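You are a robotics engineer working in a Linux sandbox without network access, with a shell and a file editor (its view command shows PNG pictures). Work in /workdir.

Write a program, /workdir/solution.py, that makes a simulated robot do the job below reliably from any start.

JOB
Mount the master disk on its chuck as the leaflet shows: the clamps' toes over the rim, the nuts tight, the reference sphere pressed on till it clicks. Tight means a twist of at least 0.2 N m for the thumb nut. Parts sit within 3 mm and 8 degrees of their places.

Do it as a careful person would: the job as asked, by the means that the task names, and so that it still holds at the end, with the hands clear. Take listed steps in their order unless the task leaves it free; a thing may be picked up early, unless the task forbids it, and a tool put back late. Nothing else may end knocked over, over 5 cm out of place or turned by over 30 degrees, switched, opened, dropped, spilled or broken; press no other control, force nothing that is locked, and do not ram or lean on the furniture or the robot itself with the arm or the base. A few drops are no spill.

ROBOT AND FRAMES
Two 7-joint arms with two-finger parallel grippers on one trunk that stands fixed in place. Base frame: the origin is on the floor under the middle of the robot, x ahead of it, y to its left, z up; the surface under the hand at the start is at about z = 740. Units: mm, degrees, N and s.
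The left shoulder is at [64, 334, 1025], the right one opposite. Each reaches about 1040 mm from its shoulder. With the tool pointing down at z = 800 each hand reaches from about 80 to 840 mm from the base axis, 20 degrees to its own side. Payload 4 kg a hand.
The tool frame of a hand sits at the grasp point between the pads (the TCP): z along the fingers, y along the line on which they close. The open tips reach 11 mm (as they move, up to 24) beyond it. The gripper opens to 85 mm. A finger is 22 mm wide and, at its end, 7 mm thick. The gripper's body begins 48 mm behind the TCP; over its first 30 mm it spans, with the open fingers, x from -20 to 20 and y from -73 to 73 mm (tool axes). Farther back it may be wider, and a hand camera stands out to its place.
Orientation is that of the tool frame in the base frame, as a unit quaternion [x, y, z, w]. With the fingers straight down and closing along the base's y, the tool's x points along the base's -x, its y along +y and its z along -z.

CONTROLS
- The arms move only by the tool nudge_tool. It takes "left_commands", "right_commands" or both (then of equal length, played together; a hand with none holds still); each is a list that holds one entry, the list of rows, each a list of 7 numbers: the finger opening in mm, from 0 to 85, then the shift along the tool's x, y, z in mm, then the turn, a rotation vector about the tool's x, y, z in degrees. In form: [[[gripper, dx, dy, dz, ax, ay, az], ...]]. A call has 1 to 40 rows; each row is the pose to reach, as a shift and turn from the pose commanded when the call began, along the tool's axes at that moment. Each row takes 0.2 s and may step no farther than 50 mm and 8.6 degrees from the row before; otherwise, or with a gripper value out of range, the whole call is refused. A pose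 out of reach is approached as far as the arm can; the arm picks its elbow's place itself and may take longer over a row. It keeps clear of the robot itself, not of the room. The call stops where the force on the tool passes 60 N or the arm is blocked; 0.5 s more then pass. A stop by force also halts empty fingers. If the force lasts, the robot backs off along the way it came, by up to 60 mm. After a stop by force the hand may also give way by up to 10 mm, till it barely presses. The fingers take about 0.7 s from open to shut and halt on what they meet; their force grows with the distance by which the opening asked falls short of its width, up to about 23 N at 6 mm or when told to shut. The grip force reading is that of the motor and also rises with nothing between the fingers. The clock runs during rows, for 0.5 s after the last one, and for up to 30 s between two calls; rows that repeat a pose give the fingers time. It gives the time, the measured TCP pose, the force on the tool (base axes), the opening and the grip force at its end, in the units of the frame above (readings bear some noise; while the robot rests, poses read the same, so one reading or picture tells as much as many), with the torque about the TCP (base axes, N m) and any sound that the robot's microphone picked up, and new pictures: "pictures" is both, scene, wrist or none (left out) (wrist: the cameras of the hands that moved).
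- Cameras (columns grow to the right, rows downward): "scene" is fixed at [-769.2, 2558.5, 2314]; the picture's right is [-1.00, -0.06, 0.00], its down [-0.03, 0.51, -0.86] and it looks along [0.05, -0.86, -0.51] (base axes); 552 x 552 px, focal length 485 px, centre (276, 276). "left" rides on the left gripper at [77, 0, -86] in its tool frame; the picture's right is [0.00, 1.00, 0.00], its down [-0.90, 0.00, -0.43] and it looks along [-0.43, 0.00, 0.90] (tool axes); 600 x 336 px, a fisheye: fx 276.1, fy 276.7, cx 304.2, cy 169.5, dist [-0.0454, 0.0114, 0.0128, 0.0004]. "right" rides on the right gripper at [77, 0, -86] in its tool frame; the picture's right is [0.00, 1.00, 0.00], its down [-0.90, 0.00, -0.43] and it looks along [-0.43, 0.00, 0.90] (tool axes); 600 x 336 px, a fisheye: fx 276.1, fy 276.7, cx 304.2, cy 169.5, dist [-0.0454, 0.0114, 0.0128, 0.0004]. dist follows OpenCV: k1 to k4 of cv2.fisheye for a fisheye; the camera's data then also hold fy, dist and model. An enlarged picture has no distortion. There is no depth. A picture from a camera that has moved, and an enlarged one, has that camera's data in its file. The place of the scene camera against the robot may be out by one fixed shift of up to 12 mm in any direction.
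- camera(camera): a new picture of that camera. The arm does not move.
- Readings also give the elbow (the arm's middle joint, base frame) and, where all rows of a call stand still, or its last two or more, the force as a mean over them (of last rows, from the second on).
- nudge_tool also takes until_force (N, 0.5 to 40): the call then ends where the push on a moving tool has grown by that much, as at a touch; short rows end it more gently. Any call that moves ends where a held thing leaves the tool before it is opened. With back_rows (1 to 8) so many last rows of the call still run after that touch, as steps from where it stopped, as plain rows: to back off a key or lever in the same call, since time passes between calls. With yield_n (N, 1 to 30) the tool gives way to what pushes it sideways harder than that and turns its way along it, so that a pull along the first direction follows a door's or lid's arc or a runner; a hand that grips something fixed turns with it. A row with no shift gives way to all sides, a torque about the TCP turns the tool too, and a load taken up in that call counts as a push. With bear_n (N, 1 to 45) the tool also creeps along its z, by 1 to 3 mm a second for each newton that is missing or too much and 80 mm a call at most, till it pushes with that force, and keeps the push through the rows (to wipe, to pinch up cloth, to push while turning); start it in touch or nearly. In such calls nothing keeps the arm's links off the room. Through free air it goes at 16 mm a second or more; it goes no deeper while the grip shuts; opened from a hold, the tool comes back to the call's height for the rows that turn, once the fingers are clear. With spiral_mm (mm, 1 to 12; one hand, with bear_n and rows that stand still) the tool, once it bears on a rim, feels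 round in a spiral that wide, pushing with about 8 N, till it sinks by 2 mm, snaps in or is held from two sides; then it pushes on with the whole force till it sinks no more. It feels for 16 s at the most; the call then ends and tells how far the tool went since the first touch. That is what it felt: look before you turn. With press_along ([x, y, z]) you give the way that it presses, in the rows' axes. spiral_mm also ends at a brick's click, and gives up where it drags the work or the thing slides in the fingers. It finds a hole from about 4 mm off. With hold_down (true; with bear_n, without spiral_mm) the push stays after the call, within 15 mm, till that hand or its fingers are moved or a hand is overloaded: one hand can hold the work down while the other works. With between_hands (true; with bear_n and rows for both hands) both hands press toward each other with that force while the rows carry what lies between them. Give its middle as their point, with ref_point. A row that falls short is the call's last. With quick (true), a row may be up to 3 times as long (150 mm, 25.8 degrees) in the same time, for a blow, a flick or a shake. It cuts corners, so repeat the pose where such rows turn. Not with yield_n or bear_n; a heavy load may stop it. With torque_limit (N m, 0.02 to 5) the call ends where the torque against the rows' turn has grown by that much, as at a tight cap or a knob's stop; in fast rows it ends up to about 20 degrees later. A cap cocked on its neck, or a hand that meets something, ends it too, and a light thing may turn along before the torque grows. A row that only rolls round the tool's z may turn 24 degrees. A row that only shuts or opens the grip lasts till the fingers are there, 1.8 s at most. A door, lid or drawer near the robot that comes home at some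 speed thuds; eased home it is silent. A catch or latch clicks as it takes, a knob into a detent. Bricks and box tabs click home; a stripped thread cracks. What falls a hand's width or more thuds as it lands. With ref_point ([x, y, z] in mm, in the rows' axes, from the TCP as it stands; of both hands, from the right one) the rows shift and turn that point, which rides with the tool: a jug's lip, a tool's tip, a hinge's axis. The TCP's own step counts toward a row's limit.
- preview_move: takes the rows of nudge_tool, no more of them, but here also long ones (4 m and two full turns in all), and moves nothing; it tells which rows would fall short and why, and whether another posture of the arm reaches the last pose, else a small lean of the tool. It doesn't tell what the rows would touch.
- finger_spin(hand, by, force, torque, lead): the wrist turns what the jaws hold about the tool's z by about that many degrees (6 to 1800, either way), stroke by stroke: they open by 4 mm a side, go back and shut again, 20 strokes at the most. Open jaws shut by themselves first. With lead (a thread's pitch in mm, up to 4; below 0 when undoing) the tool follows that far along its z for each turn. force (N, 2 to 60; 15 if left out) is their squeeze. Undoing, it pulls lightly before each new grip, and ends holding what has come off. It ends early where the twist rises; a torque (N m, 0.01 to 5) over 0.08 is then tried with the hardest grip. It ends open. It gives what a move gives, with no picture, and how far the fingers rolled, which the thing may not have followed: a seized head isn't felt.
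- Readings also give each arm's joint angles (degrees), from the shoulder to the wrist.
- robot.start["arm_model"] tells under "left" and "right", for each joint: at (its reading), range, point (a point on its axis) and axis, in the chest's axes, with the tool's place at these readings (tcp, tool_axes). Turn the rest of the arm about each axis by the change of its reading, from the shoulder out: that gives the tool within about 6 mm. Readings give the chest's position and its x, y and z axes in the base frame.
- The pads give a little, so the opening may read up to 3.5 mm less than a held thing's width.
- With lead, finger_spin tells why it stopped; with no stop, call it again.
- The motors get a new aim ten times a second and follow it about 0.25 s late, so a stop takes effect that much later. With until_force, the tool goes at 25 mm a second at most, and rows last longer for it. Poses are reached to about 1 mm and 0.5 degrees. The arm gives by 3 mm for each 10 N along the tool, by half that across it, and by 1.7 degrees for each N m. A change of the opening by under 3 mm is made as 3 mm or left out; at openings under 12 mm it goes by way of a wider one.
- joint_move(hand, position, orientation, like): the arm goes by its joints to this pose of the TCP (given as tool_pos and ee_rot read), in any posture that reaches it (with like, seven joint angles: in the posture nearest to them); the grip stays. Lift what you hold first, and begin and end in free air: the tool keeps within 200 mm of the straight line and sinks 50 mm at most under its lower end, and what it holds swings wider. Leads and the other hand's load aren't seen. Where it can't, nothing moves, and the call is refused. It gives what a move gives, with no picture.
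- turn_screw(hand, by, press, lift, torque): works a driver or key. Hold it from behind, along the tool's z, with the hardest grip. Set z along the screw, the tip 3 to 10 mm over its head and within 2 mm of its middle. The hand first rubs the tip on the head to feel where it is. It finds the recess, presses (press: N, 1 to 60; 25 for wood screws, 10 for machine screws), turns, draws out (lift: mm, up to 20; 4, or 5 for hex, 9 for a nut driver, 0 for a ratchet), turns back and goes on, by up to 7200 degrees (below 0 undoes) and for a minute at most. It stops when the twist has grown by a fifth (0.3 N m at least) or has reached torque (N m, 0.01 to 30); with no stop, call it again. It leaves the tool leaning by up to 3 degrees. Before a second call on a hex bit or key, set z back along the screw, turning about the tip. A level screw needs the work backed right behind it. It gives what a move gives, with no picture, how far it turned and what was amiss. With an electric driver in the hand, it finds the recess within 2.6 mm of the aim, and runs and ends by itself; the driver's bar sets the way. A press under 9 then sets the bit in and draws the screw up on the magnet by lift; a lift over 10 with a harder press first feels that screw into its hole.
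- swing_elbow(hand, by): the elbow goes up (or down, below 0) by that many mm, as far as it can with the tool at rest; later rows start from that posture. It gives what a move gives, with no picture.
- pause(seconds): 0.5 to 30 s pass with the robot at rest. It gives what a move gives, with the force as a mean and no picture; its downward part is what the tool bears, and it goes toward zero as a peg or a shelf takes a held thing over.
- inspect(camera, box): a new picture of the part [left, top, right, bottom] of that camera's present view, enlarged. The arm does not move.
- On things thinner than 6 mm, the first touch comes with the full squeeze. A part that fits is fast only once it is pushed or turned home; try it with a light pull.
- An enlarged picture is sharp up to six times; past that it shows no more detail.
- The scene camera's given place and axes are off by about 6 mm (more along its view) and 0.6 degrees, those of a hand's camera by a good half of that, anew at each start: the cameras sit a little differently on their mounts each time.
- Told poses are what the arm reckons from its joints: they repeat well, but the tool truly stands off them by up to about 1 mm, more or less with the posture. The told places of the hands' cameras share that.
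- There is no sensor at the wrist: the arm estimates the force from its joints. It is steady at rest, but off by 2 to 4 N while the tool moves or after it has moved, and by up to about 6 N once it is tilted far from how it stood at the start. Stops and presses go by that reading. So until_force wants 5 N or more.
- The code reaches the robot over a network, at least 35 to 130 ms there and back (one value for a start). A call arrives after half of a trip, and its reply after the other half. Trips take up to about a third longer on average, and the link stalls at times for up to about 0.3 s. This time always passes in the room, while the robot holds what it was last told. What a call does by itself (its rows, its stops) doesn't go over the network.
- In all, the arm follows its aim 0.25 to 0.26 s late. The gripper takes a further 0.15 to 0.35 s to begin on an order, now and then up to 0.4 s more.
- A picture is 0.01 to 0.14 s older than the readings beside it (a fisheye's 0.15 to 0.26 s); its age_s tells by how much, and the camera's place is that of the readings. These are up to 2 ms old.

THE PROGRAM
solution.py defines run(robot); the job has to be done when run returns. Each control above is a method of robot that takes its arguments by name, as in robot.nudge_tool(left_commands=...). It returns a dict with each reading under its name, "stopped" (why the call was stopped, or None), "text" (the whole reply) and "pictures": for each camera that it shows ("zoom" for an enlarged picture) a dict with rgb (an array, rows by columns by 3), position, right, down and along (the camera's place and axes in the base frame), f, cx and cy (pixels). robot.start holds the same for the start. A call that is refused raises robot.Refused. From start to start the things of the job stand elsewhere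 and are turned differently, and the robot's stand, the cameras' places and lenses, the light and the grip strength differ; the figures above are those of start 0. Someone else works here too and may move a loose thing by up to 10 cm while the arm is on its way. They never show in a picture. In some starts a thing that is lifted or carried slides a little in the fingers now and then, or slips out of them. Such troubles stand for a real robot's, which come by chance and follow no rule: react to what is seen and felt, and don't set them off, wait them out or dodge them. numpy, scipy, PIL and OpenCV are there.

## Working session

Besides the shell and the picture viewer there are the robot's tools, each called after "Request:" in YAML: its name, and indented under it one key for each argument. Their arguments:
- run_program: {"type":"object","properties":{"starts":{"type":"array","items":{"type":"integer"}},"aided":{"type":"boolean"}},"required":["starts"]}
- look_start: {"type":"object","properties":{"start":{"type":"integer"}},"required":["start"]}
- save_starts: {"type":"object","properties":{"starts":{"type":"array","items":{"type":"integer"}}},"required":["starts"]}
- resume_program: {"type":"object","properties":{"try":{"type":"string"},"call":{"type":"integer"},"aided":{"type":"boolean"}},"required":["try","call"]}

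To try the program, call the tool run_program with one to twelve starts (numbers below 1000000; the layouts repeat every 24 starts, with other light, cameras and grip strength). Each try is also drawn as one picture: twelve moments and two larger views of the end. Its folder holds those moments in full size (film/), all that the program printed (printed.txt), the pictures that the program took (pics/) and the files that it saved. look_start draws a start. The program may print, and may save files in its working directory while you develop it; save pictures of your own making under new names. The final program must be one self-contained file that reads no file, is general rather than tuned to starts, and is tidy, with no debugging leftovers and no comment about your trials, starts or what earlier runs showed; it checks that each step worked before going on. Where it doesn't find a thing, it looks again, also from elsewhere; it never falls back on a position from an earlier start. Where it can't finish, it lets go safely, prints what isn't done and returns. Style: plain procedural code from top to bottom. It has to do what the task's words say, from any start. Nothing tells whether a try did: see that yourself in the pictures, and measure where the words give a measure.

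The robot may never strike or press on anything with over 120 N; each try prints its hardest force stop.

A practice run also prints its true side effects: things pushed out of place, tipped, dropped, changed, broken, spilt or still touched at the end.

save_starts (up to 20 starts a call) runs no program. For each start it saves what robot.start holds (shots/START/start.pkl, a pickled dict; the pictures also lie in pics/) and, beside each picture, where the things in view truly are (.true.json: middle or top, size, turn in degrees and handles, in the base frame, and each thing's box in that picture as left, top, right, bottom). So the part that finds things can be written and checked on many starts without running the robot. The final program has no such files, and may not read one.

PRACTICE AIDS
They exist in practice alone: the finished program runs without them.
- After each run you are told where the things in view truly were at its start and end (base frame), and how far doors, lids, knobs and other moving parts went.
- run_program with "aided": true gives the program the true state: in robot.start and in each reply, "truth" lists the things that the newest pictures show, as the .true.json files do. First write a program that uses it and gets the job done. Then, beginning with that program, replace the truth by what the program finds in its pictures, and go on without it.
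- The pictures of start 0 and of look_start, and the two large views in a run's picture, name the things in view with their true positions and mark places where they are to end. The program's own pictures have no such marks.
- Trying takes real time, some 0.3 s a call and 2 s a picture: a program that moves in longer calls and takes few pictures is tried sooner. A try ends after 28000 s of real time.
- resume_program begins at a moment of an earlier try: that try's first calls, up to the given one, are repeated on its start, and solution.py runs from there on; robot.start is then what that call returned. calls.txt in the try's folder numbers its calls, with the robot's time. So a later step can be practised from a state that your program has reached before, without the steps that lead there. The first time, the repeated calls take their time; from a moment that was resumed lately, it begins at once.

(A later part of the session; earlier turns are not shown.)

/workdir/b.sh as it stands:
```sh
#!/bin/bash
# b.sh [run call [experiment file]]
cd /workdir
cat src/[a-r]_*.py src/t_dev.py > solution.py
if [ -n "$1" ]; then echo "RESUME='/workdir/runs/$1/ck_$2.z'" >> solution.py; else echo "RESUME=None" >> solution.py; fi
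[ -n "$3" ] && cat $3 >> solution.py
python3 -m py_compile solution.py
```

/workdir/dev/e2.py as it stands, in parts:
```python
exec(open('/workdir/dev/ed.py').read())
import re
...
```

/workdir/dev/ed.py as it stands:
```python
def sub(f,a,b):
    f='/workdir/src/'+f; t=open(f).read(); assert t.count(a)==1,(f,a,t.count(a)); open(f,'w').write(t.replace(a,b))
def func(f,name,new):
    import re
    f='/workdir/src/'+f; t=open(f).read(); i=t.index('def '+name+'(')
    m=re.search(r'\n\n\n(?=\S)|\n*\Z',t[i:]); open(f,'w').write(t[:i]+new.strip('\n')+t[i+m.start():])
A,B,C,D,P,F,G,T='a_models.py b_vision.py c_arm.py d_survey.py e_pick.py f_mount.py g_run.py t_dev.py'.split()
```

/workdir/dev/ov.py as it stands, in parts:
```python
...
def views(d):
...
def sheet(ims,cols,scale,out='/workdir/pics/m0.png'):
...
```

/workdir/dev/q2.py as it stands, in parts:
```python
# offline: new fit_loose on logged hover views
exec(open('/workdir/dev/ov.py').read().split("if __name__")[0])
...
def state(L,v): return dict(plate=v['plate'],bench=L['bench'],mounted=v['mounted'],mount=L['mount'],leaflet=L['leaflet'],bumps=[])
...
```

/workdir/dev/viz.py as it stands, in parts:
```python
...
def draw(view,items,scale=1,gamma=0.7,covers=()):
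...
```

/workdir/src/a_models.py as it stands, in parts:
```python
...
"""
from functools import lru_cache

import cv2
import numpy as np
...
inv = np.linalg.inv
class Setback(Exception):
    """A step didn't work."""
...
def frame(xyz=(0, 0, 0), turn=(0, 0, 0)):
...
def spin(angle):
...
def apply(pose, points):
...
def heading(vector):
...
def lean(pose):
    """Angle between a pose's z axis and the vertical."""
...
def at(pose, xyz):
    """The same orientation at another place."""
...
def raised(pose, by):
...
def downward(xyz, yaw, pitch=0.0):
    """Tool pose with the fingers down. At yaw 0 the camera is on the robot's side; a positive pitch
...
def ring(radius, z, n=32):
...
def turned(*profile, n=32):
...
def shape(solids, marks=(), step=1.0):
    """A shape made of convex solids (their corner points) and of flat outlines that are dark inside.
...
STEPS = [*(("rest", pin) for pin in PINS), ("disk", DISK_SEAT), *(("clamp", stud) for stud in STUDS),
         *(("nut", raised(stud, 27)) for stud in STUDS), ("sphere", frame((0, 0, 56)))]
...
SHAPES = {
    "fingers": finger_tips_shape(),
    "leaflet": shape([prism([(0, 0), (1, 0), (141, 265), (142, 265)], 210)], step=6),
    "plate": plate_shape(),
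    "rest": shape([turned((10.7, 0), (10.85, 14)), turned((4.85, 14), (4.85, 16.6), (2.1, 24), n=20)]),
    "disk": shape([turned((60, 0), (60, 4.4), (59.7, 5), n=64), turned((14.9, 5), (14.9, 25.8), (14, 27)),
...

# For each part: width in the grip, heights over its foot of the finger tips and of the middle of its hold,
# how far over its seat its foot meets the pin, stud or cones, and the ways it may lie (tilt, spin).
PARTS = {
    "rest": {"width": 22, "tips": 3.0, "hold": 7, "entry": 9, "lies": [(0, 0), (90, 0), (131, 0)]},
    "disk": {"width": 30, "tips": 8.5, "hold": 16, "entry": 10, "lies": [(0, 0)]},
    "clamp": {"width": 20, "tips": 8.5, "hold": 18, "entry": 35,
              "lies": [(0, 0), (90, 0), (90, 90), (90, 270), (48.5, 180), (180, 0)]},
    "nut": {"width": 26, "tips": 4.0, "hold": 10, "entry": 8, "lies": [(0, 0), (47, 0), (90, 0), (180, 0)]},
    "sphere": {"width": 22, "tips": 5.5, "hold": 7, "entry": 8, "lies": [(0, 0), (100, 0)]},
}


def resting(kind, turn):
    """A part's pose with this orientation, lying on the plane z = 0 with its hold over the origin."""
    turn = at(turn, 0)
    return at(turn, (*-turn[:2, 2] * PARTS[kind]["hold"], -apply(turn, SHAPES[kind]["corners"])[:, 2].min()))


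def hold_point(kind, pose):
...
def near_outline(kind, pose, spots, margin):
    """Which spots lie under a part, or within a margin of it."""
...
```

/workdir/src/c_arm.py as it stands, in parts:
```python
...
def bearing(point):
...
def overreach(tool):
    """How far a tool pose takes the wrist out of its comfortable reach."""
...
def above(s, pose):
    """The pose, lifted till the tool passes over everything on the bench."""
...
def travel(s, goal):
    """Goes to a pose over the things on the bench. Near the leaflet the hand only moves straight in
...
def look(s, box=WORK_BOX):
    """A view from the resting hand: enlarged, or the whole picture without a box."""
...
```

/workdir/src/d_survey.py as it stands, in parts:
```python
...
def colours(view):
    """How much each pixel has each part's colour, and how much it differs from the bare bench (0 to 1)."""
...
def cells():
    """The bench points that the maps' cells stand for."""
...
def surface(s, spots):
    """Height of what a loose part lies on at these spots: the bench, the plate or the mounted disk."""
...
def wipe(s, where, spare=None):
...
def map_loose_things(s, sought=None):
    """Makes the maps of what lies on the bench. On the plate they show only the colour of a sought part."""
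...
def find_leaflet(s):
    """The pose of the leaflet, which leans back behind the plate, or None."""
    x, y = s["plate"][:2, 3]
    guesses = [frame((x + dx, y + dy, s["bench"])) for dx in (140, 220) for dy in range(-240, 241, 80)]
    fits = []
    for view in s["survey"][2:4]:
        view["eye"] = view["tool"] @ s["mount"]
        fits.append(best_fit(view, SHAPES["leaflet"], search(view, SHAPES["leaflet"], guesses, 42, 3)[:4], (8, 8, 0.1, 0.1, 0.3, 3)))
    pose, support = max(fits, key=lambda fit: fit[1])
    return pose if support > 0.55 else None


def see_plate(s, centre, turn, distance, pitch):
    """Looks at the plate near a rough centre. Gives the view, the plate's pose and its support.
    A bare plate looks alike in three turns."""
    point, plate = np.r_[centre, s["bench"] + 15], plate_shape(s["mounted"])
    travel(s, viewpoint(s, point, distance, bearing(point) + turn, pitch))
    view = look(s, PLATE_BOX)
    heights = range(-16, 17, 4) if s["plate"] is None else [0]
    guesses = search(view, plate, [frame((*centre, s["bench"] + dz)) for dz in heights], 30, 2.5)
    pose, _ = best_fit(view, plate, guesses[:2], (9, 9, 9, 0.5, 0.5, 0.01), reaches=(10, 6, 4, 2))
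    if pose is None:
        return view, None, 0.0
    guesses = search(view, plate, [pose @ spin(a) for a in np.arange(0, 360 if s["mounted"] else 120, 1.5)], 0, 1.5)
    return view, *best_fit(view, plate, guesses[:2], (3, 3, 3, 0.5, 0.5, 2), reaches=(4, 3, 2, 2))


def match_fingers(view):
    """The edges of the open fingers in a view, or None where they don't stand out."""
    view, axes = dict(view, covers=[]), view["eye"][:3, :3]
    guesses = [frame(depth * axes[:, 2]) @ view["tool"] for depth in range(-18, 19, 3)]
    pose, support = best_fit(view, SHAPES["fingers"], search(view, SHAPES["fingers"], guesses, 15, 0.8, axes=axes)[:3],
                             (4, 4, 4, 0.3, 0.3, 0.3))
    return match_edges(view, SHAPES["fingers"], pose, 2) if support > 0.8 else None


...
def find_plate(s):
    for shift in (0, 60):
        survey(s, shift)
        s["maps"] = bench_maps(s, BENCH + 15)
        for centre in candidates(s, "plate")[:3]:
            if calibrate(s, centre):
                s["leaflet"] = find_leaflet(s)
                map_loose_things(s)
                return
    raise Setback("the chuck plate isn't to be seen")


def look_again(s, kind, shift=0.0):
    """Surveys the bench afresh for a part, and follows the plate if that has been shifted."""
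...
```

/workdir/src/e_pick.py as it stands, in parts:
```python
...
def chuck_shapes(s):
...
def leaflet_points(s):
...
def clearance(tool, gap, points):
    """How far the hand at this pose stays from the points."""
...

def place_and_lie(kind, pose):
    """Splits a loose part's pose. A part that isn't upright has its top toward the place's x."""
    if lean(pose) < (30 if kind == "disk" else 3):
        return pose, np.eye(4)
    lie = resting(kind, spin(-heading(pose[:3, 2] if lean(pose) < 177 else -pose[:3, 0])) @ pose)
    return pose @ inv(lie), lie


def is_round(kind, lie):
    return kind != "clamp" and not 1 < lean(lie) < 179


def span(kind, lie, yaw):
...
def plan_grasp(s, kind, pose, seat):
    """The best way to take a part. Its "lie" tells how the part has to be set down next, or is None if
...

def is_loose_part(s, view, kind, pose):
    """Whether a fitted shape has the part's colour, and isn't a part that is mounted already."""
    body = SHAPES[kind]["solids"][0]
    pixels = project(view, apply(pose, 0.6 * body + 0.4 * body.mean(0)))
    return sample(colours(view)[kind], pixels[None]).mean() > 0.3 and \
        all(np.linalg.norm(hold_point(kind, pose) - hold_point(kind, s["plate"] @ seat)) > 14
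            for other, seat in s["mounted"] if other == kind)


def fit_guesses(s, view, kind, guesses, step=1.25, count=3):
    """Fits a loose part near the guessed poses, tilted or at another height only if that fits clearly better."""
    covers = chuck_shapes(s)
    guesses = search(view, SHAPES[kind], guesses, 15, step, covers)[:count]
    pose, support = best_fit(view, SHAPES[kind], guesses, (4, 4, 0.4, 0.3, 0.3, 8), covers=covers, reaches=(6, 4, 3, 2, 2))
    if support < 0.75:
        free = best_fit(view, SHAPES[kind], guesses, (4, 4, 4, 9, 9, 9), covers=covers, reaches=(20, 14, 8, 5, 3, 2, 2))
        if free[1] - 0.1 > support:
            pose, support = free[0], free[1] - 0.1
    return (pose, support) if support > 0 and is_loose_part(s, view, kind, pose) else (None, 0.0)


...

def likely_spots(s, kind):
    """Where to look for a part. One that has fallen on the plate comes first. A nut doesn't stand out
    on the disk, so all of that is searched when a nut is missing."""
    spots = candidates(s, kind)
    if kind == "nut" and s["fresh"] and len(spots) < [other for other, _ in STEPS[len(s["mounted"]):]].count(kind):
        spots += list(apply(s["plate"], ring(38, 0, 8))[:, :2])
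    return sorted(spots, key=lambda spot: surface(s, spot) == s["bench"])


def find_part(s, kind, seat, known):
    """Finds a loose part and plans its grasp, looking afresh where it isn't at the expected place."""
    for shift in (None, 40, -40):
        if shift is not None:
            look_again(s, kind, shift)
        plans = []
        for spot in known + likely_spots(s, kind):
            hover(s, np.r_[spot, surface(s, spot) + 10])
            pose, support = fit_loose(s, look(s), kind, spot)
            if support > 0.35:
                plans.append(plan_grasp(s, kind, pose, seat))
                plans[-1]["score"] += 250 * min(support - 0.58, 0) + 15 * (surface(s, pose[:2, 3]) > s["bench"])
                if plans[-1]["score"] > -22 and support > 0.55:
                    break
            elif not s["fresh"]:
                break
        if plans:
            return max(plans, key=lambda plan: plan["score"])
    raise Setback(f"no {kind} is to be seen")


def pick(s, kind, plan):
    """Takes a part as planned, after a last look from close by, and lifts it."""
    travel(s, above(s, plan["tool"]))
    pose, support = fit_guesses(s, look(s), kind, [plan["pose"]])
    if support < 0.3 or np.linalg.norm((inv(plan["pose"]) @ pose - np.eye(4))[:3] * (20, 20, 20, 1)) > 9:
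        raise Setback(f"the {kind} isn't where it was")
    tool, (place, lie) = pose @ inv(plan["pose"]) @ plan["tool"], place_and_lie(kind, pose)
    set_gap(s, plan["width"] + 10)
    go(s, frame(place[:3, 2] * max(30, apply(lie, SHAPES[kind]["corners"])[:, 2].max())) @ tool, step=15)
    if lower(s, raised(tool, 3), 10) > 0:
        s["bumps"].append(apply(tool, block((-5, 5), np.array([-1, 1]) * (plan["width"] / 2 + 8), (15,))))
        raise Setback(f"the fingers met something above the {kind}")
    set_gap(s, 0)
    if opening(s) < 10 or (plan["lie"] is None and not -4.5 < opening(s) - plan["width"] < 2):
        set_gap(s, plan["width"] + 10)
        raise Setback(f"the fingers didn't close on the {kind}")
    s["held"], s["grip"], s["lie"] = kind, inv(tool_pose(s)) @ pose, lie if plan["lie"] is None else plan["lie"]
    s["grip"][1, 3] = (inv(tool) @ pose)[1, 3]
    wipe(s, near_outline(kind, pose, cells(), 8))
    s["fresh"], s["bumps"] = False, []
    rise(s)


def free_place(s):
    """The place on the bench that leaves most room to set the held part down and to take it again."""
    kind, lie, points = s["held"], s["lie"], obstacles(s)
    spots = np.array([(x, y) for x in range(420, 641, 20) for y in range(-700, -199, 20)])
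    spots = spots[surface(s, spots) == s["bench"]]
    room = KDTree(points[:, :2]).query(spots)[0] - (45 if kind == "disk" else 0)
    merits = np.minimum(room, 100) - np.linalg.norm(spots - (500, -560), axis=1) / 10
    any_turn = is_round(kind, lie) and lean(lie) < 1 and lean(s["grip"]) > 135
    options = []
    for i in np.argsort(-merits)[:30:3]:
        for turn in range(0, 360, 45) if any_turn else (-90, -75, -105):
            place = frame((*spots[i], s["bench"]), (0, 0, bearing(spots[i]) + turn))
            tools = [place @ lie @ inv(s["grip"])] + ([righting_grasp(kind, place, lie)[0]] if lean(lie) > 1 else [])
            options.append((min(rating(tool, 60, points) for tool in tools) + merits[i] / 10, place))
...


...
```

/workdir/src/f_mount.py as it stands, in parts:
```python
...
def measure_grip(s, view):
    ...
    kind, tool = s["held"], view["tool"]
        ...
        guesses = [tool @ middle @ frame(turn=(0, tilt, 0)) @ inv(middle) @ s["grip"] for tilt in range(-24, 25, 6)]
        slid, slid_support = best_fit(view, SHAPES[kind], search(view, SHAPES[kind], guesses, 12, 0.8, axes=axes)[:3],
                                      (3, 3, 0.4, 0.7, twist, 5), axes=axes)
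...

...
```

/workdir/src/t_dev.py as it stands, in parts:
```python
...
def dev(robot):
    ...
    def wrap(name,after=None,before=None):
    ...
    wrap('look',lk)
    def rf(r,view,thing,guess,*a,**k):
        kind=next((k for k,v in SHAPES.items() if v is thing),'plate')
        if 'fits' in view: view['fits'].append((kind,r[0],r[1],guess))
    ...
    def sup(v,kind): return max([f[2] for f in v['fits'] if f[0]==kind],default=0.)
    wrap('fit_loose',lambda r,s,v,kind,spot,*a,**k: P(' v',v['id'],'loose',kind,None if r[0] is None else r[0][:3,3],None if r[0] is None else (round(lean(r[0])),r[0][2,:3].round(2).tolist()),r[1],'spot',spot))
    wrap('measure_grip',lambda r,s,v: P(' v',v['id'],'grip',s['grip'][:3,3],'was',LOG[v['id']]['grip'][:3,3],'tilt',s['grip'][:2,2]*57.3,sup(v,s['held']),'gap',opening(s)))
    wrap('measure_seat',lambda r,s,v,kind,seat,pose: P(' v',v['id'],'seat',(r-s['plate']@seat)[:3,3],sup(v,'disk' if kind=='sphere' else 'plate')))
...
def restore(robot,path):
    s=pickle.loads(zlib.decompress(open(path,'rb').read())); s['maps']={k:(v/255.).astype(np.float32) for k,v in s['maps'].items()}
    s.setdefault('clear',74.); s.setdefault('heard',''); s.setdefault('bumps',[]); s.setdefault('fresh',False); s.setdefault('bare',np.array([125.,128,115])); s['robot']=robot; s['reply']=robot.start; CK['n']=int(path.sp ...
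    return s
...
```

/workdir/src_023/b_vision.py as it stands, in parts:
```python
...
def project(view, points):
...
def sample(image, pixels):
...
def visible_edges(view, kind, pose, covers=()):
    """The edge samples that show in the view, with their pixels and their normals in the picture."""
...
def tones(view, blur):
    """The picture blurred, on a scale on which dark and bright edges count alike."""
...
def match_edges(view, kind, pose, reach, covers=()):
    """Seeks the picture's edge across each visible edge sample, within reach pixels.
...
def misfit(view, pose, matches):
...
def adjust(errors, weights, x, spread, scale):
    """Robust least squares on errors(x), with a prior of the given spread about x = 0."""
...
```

View /workdir/pics/m0.png

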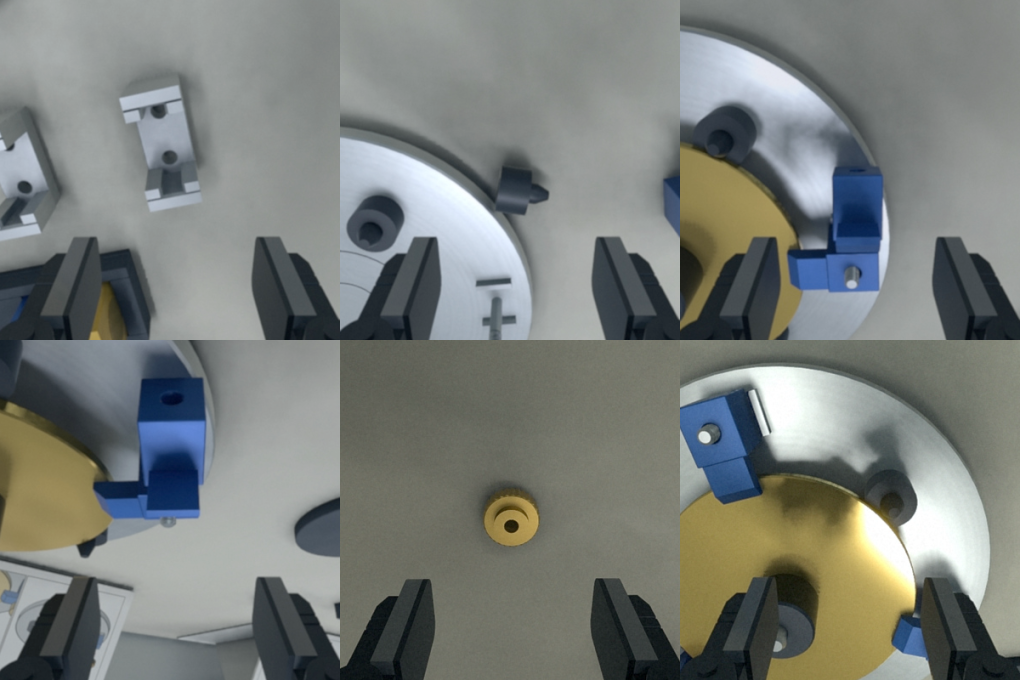

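```bash
cd /workdir; cat > dev/e3.py <<'E'
exec(open('/workdir/dev/ed.py').read())
import re
func(B,'refine','''
def refine(views, thing, guess, spread, covers=(), axes=np.eye(3), reaches=(8, 5, 3, 2, 2)):
    """Fits a shape's pose to the views. spread tells how far it may shift along and turn about the axes.
    Gives the pose and its support: the share of its visible edges that the pictures bear out."""
    def pose(x):
        return at(frame(turn=axes @ x[3:]) @ guess, guess[:3, 3] + axes @ x[:3])

    def errors(x):
        return np.concatenate([misfit(view, pose(x), found) for view, found in zip(views, matches)])

    x = np.zeros(6)
    for reach in reaches:
        matches = [match_edges(view, thing, pose(x), reach, covers) for view in views]
        if min(found[4] for found in matches) < 20:
            return guess, 0.0
        weights = np.concatenate([found[3] for found in matches])
        x = adjust(errors, weights, x, spread, 0.35 * reach)
    return pose(x), float(weights @ (abs(errors(x)) < 1.2) / sum(found[4] for found in matches))
''')
func(B,'search','''
def edge_field(view, blur):
    """Strength and direction of the picture's edges, in a form that can be summed along an outline."""
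    key = ("edges", blur)
    if key not in view:
        dy, dx = np.gradient(tones(view, blur) * (2.5 * blur), axis=(0, 1))
        field = np.dstack([(dx * dx - dy * dy).sum(2), 4 * (dx * dy).sum(2)])
        view[key] = field / ((dx * dx + dy * dy).sum(2) + 1.0)[..., None]
    return view[key]


def search(views, thing, guesses, spans, step, covers=(), axes=np.eye(3)):
    """Slides each guessed pose within spans along the axes; gives each one's best place, the best first."""
    shifts = np.array(list(product(*[np.arange(-span, span + 0.01, step) for span in spans]))) @ axes.T
    pixel = np.linalg.norm(guesses[0][:3, 3] - views[0]["eye"][:3, 3]) / views[0]["f"]
    blur, found = round(max(1.0, 0.45 * step / pixel), 1), []
    for guess in guesses:
        scores = np.zeros(len(shifts))
        for view in views:
            edges, _, normals = visible_edges(view, thing, guess, covers)
            if len(edges) >= 10:
                some = slice(None, None, 1 + len(edges) // 500)
                (nx, ny), weights = normals[some].T, edges[some, 14]
                field = sample(edge_field(view, blur), project(view, apply(guess, edges[some, :3]) + shifts[:, None]))
                agreement = field[..., 0] * (nx * nx - ny * ny) + field[..., 1] * nx * ny
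                scores += agreement @ weights / np.sqrt(weights.sum() * len(weights))
        found.append((scores.max(), frame(shifts[scores.argmax()]) @ guess))
    return [pose for _, pose in sorted(found, key=lambda entry: -entry[0])]
''')
func(B,'best_fit','''
def best_fit(views, thing, guesses, spread, **options):
    return max((refine(views, thing, guess, spread, **options) for guess in guesses), key=lambda fit: fit[1])
''')
sub(A,'from functools import lru_cache\n','from functools import lru_cache\nfrom itertools import product\n')
for f in (D,P,F):
    t=open('/workdir/src/'+f).read()
    t=re.sub(r'\b(search|best_fit|refine)\(view,',r'\1([view],',t)
    open('/workdir/src/'+f,'w').write(t)
sub(D,'guesses, 42, 3)','guesses, (42, 42, 0), 3)')
sub(D,'''    heights = range(-16, 17, 4) if s["plate"] is None else [0]
    guesses = search([view], plate, [frame((*centre, s["bench"] + dz)) for dz in heights], 30, 2.5)
''','''    heights = range(-16, 17, 4) if s["plate"] is None else [0]
    guesses = search([view], plate, [frame((*centre, s["bench"] + dz)) for dz in heights], (30, 30, 0), 2.5)
''')
sub(D,'''    if pose is None:
        return view, None, 0.0
    guesses = search([view], plate, [pose @ spin(a) for a in np.arange(0, 360 if s["mounted"] else 120, 1.5)], 0, 1.5)
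''','''    turns = np.arange(0, 360 if s["mounted"] else 120, 1.5)
    guesses = search([view], plate, [pose @ spin(turn) for turn in turns], (0, 0, 0), 1.5)
''')
sub(D,'guesses, 15, 0.8, axes=axes)','guesses, (15, 15, 0), 0.8, axes=axes)')
sub(F,'guesses, 12, 0.8, axes=axes)','guesses, (12, 12, 0), 0.8, axes=axes)')
sub(D,'''                map_loose_things(s)
                return
''','''                map_loose_things(s)
                s["there at first"] = s["maps"]["clutter"] > 0.5
                return
''')
t=open('/workdir/src/'+A).read()
i=t.index('# For each part: width in the grip'); j=t.index('def resting')
t=t[:i]+'''# For each part: width in the grip, heights over its foot of the finger tips and of the middle of its hold,
# and how far over its seat its foot meets the pin, stud or cones.
PARTS = {
    "rest": {"width": 22, "tips": 3.0, "hold": 7, "entry": 9},
    "disk": {"width": 30, "tips": 8.5, "hold": 16, "entry": 10},
    "clamp": {"width": 20, "tips": 8.5, "hold": 18, "entry": 35},
    "nut": {"width": 26, "tips": 4.0, "hold": 10, "entry": 8},
    "sphere": {"width": 22, "tips": 5.5, "hold": 7, "entry": 8},
}


'''+t[j:]
open('/workdir/src/'+A,'w').write(t)
func(P,'place_and_lie','''
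def place_and_lie(kind, pose):
    """Splits a loose part's pose. A part that isn't upright has its top toward the place's x."""
    if lean(pose) < (35 if kind == "disk" else 4):
        return pose, np.eye(4)
    if lean(pose) < 170:
        turn = heading(pose[:3, 2])
    else:
        turn = heading(-pose[:3, 0]) if kind == "clamp" else bearing(pose[:3, 3]) - 90
    lie = resting(kind, spin(-turn) @ pose)
    return pose @ inv(lie), lie
''')
func(P,'is_round','#X'); sub(P,'#X\n\n\n','')
sub(P,'''    any_turn = is_round(kind, lie) and lean(lie) < 1 and lean(s["grip"]) > 135''','''    any_turn = kind != "clamp" and lean(lie) < 1 and lean(s["grip"]) > 135''')
func(P,'is_loose_part','''
def is_loose_part(s, view, kind, pose):
    """Whether a fitted shape has the part's colour, lies above the surface and isn't a mounted part."""
    body, corners = SHAPES[kind]["solids"][0], apply(pose, SHAPES[kind]["corners"])
    pixels = project(view, apply(pose, 0.6 * body + 0.4 * body.mean(0)))
    mounted = [hold_point(kind, s["plate"] @ seat) for other, seat in s["mounted"] if other == kind]
    return sample(colours(view)[kind], pixels[None]).mean() > 0.3 and \\
        corners[:, 2].min() > surface(s, corners[:, :2]).min() - 2.5 and \\
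        all(np.linalg.norm(hold_point(kind, pose) - point) > 14 for point in mounted)
''')
func(P,'fit_guesses','''
def fit_nearby(s, view, kind, guesses):
    """Fits a loose part at the height and tilt of the guessed poses. The disk may also lean on its pad."""
    thing, covers = SHAPES[kind], chuck_shapes(s)
    spread, reaches = ((4, 4, 4, 6, 6, 0.01), (20, 14, 8, 5, 3, 2, 2)) if kind == "disk" else \\
        ((4, 4, 0.4, 0.3, 0.3, 8), (6, 4, 3, 2, 2))
    guesses = search([view], thing, guesses, (15, 15, 0), 1.25, covers)
    pose, support = best_fit([view], thing, guesses[:3], spread, covers=covers, reaches=reaches)
    return pose, support if is_loose_part(s, view, kind, pose) else 0.0


def fit_any_way(s, views, kind, spot):
    """Fits a loose part near a spot in two views, however it lies."""
    thing, covers = SHAPES[kind], chuck_shapes(s)
    base = frame((*spot, surface(s, spot + ring(12, 0, 8)[:, :2]).max() + 5))
    tilts = {"disk": np.arange(0, 36, 7), "clamp": np.arange(0, 181, 22.5)}.get(kind, np.arange(0, 181, 15))
    turns = [spin(yaw) @ frame(turn=(0, tilt, 0)) @ spin(roll) for tilt in tilts
             for roll in range(0, 360, 45 if kind == "clamp" and tilt % 180 else 360)
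             for yaw in range(0, 360, 15 if kind == "clamp" or tilt % 180 else 360)]
    guesses = search(views[:1], thing, [base @ resting(kind, turn) for turn in turns], (20, 20, 0), 2.5, covers)
    sight = base[:3, 3] - views[0]["eye"][:3, 3]
    axes = np.c_[np.eye(3)[:, :2], sight / np.linalg.norm(sight)]
    guesses = search(views, thing, guesses[:100], (2, 2, 30), 2, covers, axes)
    fits = [refine(views, thing, guess, (4, 4, 4, 9, 9, 9), covers, reaches=(14, 8, 5, 3, 2, 2)) for guess in guesses[:12]]
    return max((fit for fit in fits if is_loose_part(s, views[0], kind, fit[0])), key=lambda fit: fit[1], default=(None, 0))
''')
func(P,'fit_loose','#X'); sub(P,'#X\n\n\n','')
func(P,'hover','''
def hover(s, point, pitches=(0, 12, 24, 36, 45), turns=(50, 20, 90, 310)):
    """Points the hand at a point from above, leaning no more than it has to."""
    points, poses = leaflet_points(s), []
    for pitch, turn in product(pitches, turns):
        pose = downward(point, bearing(point) + turn, pitch)
        poses.append(pose @ frame((0, 0, (above(s, pose) - pose)[2, 3] / pose[2, 2])))
    travel(s, max(poses, key=lambda pose: min(clearance(pose, 50, points), 15) - overreach(pose)))


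def see_part(s, kind, spot):
    """The pose of a loose part near a spot, or None. One view will do for a part that plainly stands as
    usual. A thing that has been there from the first must be a very good likeness."""
    point = np.r_[spot, surface(s, spot)]
    hover(s, point + (0, 0, 10))
    view = look(s)
    for tilt in (0, 100) if kind == "sphere" else (0,):
        lie = raised(resting(kind, frame(turn=(0, tilt, 0))), 5 * (kind == "disk"))
        yaws = range(0, 360, 10 if tilt or kind == "clamp" else 360)
        pose, support = fit_nearby(s, view, kind, [frame(point, (0, 0, yaw)) @ lie for yaw in yaws])
        if support > 0.8:
            return pose
    nearby = point + np.array(list(product(range(-15, 16, 3), range(-15, 16, 3), [10])))
    if sample(colours(view)[kind], project(view, nearby)[None]).mean() < 0.12:
        return None
    hover(s, point + (0, 0, 10), (0, -12, -24, -36, -48), (180, 140, 220))
    pose, support = fit_any_way(s, [view, look(s)], kind, spot)
    if pose is None:
        return None
    old = s["there at first"][np.linalg.norm(cells() - hold_point(kind, pose)[:2], axis=2) < 12]
    return pose if support > (0.68 if old.size == 0 or old.mean() > 0.5 else 0.55) else None
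''')
func(P,'find_part','''
def find_part(s, kind, seat, known):
    """Finds a loose part and plans its grasp, looking afresh where it isn't at the expected place."""
    for shift in (None, 40, -40):
        if shift is not None:
            look_again(s, kind, shift)
        plans = []
        for spot in known or likely_spots(s, kind):
            pose = see_part(s, kind, spot)
            if pose is not None:
                plans.append(plan_grasp(s, kind, pose, seat))
                if plans[-1]["score"] > (-22 if surface(s, spot) == s["bench"] else -40) or len(plans) == wanted(s, kind):
                    break
            elif not s["fresh"]:
                break
        if plans:
            return max(plans, key=lambda plan: plan["score"])
        known = []
    raise Setback(f"no {kind} is to be seen")
''')
sub(P,'''def likely_spots(s, kind):''','''def wanted(s, kind):
    """How many parts of a kind are still to be mounted."""
    return [other for other, _ in STEPS[len(s["mounted"]):]].count(kind)


def likely_spots(s, kind):''')
sub(P,'''len(spots) < [other for other, _ in STEPS[len(s["mounted"]):]].count(kind):''','''len(spots) < wanted(s, kind):''')
sub(P,'''fit_guesses(s, look(s), kind, [plan["pose"]])
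    if support < 0.3 or''','''fit_nearby(s, look(s), kind, [plan["pose"]])
    if support < 0.5 or''')
sub(P,'''    wipe(s, near_outline(kind, pose, cells(), 8))
''','''    wipe(s, near_outline(kind, pose, cells(), 8))
    s["there at first"][near_outline(kind, pose, cells(), 8)] = False
''')
t=open('/workdir/src/'+T).read()
i=t.index("    wrap('fit_loose'"); j=t.index("    wrap('measure_grip'")
t=t[:i]+'''    def ds(p): return None if p is None else (p[:3,3].round(1).tolist(),round(lean(p)))
    wrap('fit_nearby',lambda r,s,v,kind,g: P(' v',v['id'],'near',kind,ds(r[0]),r[1]))
    wrap('fit_any_way',lambda r,s,v,kind,spot: P(' v',v[0]['id'],'ANY',kind,ds(r[0]),float(r[1]),'spot',spot))
'''+t[j:]
t=t.replace('''    def rf(r,view,thing,guess,*a,**k):
''','''    def rf(r,views,thing,guess,*a,**k):
        view=views[0]
''').replace("s.setdefault('bumps',[]);","s.setdefault('bumps',[]); s.setdefault('there at first',s['maps']['clutter']>.5);")
open('/workdir/src/'+T,'w').write(t)
E
python3 dev/e3.py; ./b.sh; cat > dev/q4.py <<'E'
exec(open('/workdir/dev/q2.py').read().split("if __name__=='__main__':\n  ims")[0])
from multiprocessing import Pool
def one(c):
    r,i,j,kind,spot=c
    L=views('/workdir/runs/029_start'+r); v=L['log'][i]; s=state(L,v); t=time.time()
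    p,sup=fit_any_way(s,[v,L['log'][j]],kind,np.array(spot,float))
    return f"{c} {None if p is None else (hold_point(kind,p),round(lean(p)))} {sup:.2f} {time.time()-t:.0f}s"
with Pool(2) as P_: print(*P_.map(one,[('14',134,135,'clamp',(590,-404)),('14',39,40,'rest',(552,-76)),('14',53,54,'rest',(624,-76)),('14',58,59,'rest',(694,-74)),('14',70,71,'rest',(764,-74)),('14',80,83,'rest',(556,-424)),('14',84,85,'rest',(420,-400)),('14',100,101,'disk',(664,-336)),('8',142,143,'nut',(500,-560)),('8',157,161,'nut',(630,-345)),('8',158,159,'nut',(640,-375)),('13',138,139,'nut',(440,-620))],1),sep='\n')
E
time python3 dev/q4.py
```

```text
('14', 134, 135, 'clamp', (590, -404)) (array([ 593.25, -400.59,  770.6 ]), 77) 0.82 33s
('14', 39, 40, 'rest', (552, -76)) (array([550.62, -82.29, 753.73]), 149) 0.42 9s
('14', 53, 54, 'rest', (624, -76)) (array([620.36, -81.63, 766.66]), 138) 0.45 7s
('14', 58, 59, 'rest', (694, -74)) (array([690.35, -84.88, 771.91]), 131) 0.47 7s
('14', 70, 71, 'rest', (764, -74)) (array([760.1 , -83.28, 755.98]), 150) 0.00 5s
('14', 80, 83, 'rest', (556, -424)) (array([ 558.62, -421.59,  749.94]), 88) 0.75 7s
('14', 84, 85, 'rest', (420, -400)) (array([ 419.78, -401.43,  750.09]), 91) 0.85 7s
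('14', 100, 101, 'disk', (664, -336)) (array([ 657.14, -334.62,  775.59]), 22) 0.73 16s
('8', 142, 143, 'nut', (500, -560)) (array([ 499.39, -561.2 ,  753.44]), 91) 0.78 10s
('8', 157, 161, 'nut', (630, -345)) (array([ 616.18, -335.73,  792.97]), 63) 0.35 10s
('8', 158, 159, 'nut', (640, -375)) None 0.00 9s
('13', 138, 139, 'nut', (440, -620)) (array([ 437.1 , -621.97,  751.17]), 17) 0.59 10s
real	1m13.877s
user	2m8.672s
sys	0m6.837s
```

```bash
cd /workdir; python3 - <<'E'
exec(open('/workdir/dev/ed.py').read())
func(P,'fit_any_way','''
def fit_any_way(s, views, kind, spot):
    """Fits a loose part near a spot in two views, however it lies."""
    thing, covers, fits = SHAPES[kind], chuck_shapes(s), []
    base = frame((*spot, surface(s, spot + ring(12, 0, 8)[:, :2]).max() + 5))
    sight = base[:3, 3] - views[0]["eye"][:3, 3]
    axes = np.c_[np.eye(3)[:, :2], sight / np.linalg.norm(sight)]
    for tilt in {"disk": np.arange(0, 36, 7), "clamp": np.arange(0, 181, 22.5)}.get(kind, np.arange(0, 181, 15)):
        yaws = range(0, 360, 15 if kind == "clamp" or tilt % 180 else 360)
        rolls = range(0, 360, 45 if kind == "clamp" and tilt % 180 else 360)
        guesses = [base @ resting(kind, spin(yaw) @ frame(turn=(0, tilt, 0)) @ spin(roll))
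                   for yaw, roll in product(yaws, rolls)]
        guesses = search(views[:1], thing, guesses, (20, 20, 0), 2.5, covers)[:len(guesses) // 12 + 3]
        for guess in search(views, thing, guesses, (2, 2, 30), 2, covers, axes)[:3]:
            fits.append(refine(views, thing, guess, (4, 4, 4, 9, 9, 9), covers, reaches=(12, 8, 5, 3, 2, 2)))
    fits.sort(key=lambda fit: -fit[1])
    return next((fit for fit in fits[:6] if is_loose_part(s, views[0], kind, fit[0])), (None, 0.0))
''')
E
cat > dev/n5.py <<'E'
exec(open('/workdir/dev/ov.py').read().split("if __name__")[0])
C=[]
for r,ids in (('13',(132,133,134,148,149)),('8',(129,131,133,134,138,140,142,143,144))):
    L=views('/workdir/runs/029_start'+r)
    for i in ids:
        v=L['log'][i]; b=max([x for x in v['fits'] if x[0]=='nut' and (v['held'] or abs(lean(x[1])%90-45)>44)],key=lambda x:x[2]); C.append((v,b[1],f"{'held' if v['held'] else ''}{lean(b[1]):.0f}:"))
def mk(p): return shape([turned((p[0],p[3]),(p[1],15)),turned((p[4],0),(p[4],p[3]),n=24)],[ring(p[2],15,20),ring(p[5],0,20)[::-1]])
def f(p,show=0):
    sh=mk(p); t=0; out=[]
    for v,q,w in C:
        q,sup=refine([v],sh,q,(1.5,1.5,0.1,0.3,0.3,2),reaches=(4,3,2))
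        m=match_edges(v,sh,q,2); t+=m[3]@np.exp(-(misfit(v,q,m)/0.9)**2)/m[4]; out.append(f'{w}{sup:.2f}')
    if show: print(*out)
    return t/len(C)
p=[12.8,12.45,3.2,5.2,8,3.2]; best=b0=f(p,1)
for st in (0.3,0.3,0.2,0.1):
    for i in range(len(p)):
        for sg in (1,-1):
            q=list(p); q[i]=round(q[i]+sg*st,2); v=f(q)
            if v>best+0.001: best,p=v,q; break
print(b0,best,p); f(p,1)
SHAPES['nut']=mk(p); ims=[]
for v,q,w in [C[k] for k in (2,11,12)]:
    q,_=refine([v],SHAPES['nut'],q,(1.5,1.5,0.1,0.3,0.3,2)); c=project(v,hold_point('nut',q)).astype(int)
    im=draw(v,[('nut',q)],scale=3); ims.append(im[3*c[1]-150:3*c[1]+150,3*c[0]-150:3*c[0]+150])
sheet(ims,3,1)
E
python3 dev/n5.py
```

```text
180:0.76 180:0.78 180:0.74 180:0.79 180:0.72 0:0.95 held0:0.98 0:0.82 91:0.74 held0:0.90 90:0.76 90:0.80 90:0.66 0:0.97
0.6564696206788582 0.6691023577039739 [12.6, 12.45, 3.2, 5.0, 8, 3.2]
180:0.78 180:0.77 180:0.76 180:0.80 180:0.71 0:0.95 held0:0.97 0:0.81 91:0.74 held0:0.87 90:0.74 90:0.77 90:0.59 0:0.92
```

View /workdir/pics/m0.png

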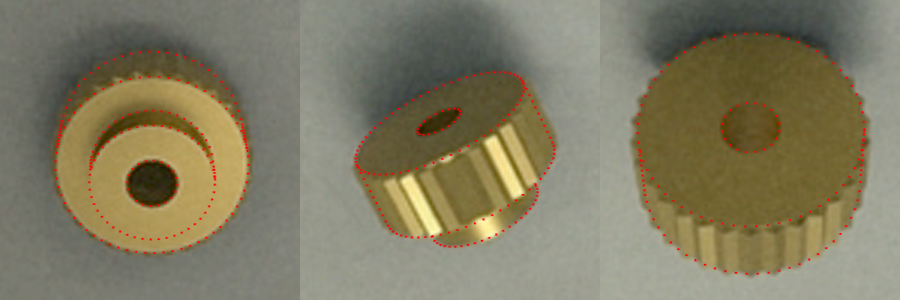

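```bash
cd /workdir; ls; ls src dev runs | head -120; wc -l src/*.py; cat b.sh
```

```text
__pycache__
b.sh
dev
ex1.py
lg.sh
lib0.py
montage.py
pics
runs
shots
solution.py
src
src_023
start0
summ.py
summ.txt
dev:
c1.py
c2.py
c3.py
c4.py
c5.py
c6.py
c7.py
c8.py
cal.pkl
cal0.pkl
core.py
e1.py
e2.py
e3.py
ed.py
g1.py
h1.py
lay.py
m1.py
m2.py
m3.py
m4.py
m5.py
m6.py
m7.py
m8.py
n1.py
n2.py
n3.py
n4.py
n5.py
ov.py
pf.py
q1.py
q2.py
q3.py
q4.py
s1.py
s2.py
s3.py
s4.py
viz.py
x1.py
x2.py
x3.py
x4.py

runs:
002_start1
004_start0
005_start0
006_start0
007_start0
008_start0
009_start1
009_start3
009_start5
010_start1
011_start0
011_start10
011_start11
011_start12
011_start2
011_start3
011_start4
011_start5
011_start6
011_start7
011_start8
011_start9
012_start1
013_start1
014_start1
015_start0
015_start1
015_start4
016_start4
017_start4
018_start4
019_start1
019_start4
020_start4
021_start4
022_start4
023_start0
023_start1
023_start11
023_start2
023_start3
023_start5
023_start6
023_start8
024_start8
025_start0
026_start0
027_start6
028_start1
029_start13
029_start14
029_start8

src:
a_models.py
b_vision.py
c_arm.py
d_survey.py
e_pick.py
f_mount.py
g_run.py
t_dev.py
t_hand.py
t_run1.py
t_survey.py
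t_tq.py
  223 src/a_models.py
  147 src/b_vision.py
  165 src/c_arm.py
  217 src/d_survey.py
  306 src/e_pick.py
  150 src/f_mount.py
   51 src/g_run.py
   97 src/t_dev.py
   23 src/t_hand.py
   16 src/t_run1.py
   24 src/t_survey.py
   18 src/t_tq.py
 1437 total
#!/bin/bash
# b.sh [run call [experiment file]]
cd /workdir
cat src/[a-r]_*.py src/t_dev.py > solution.py
if [ -n "$1" ]; then echo "RESUME='/workdir/runs/$1/ck_$2.z'" >> solution.py; else echo "RESUME=None" >> solution.py; fi
[ -n "$3" ] && cat $3 >> solution.py
python3 -m py_compile solution.py
```

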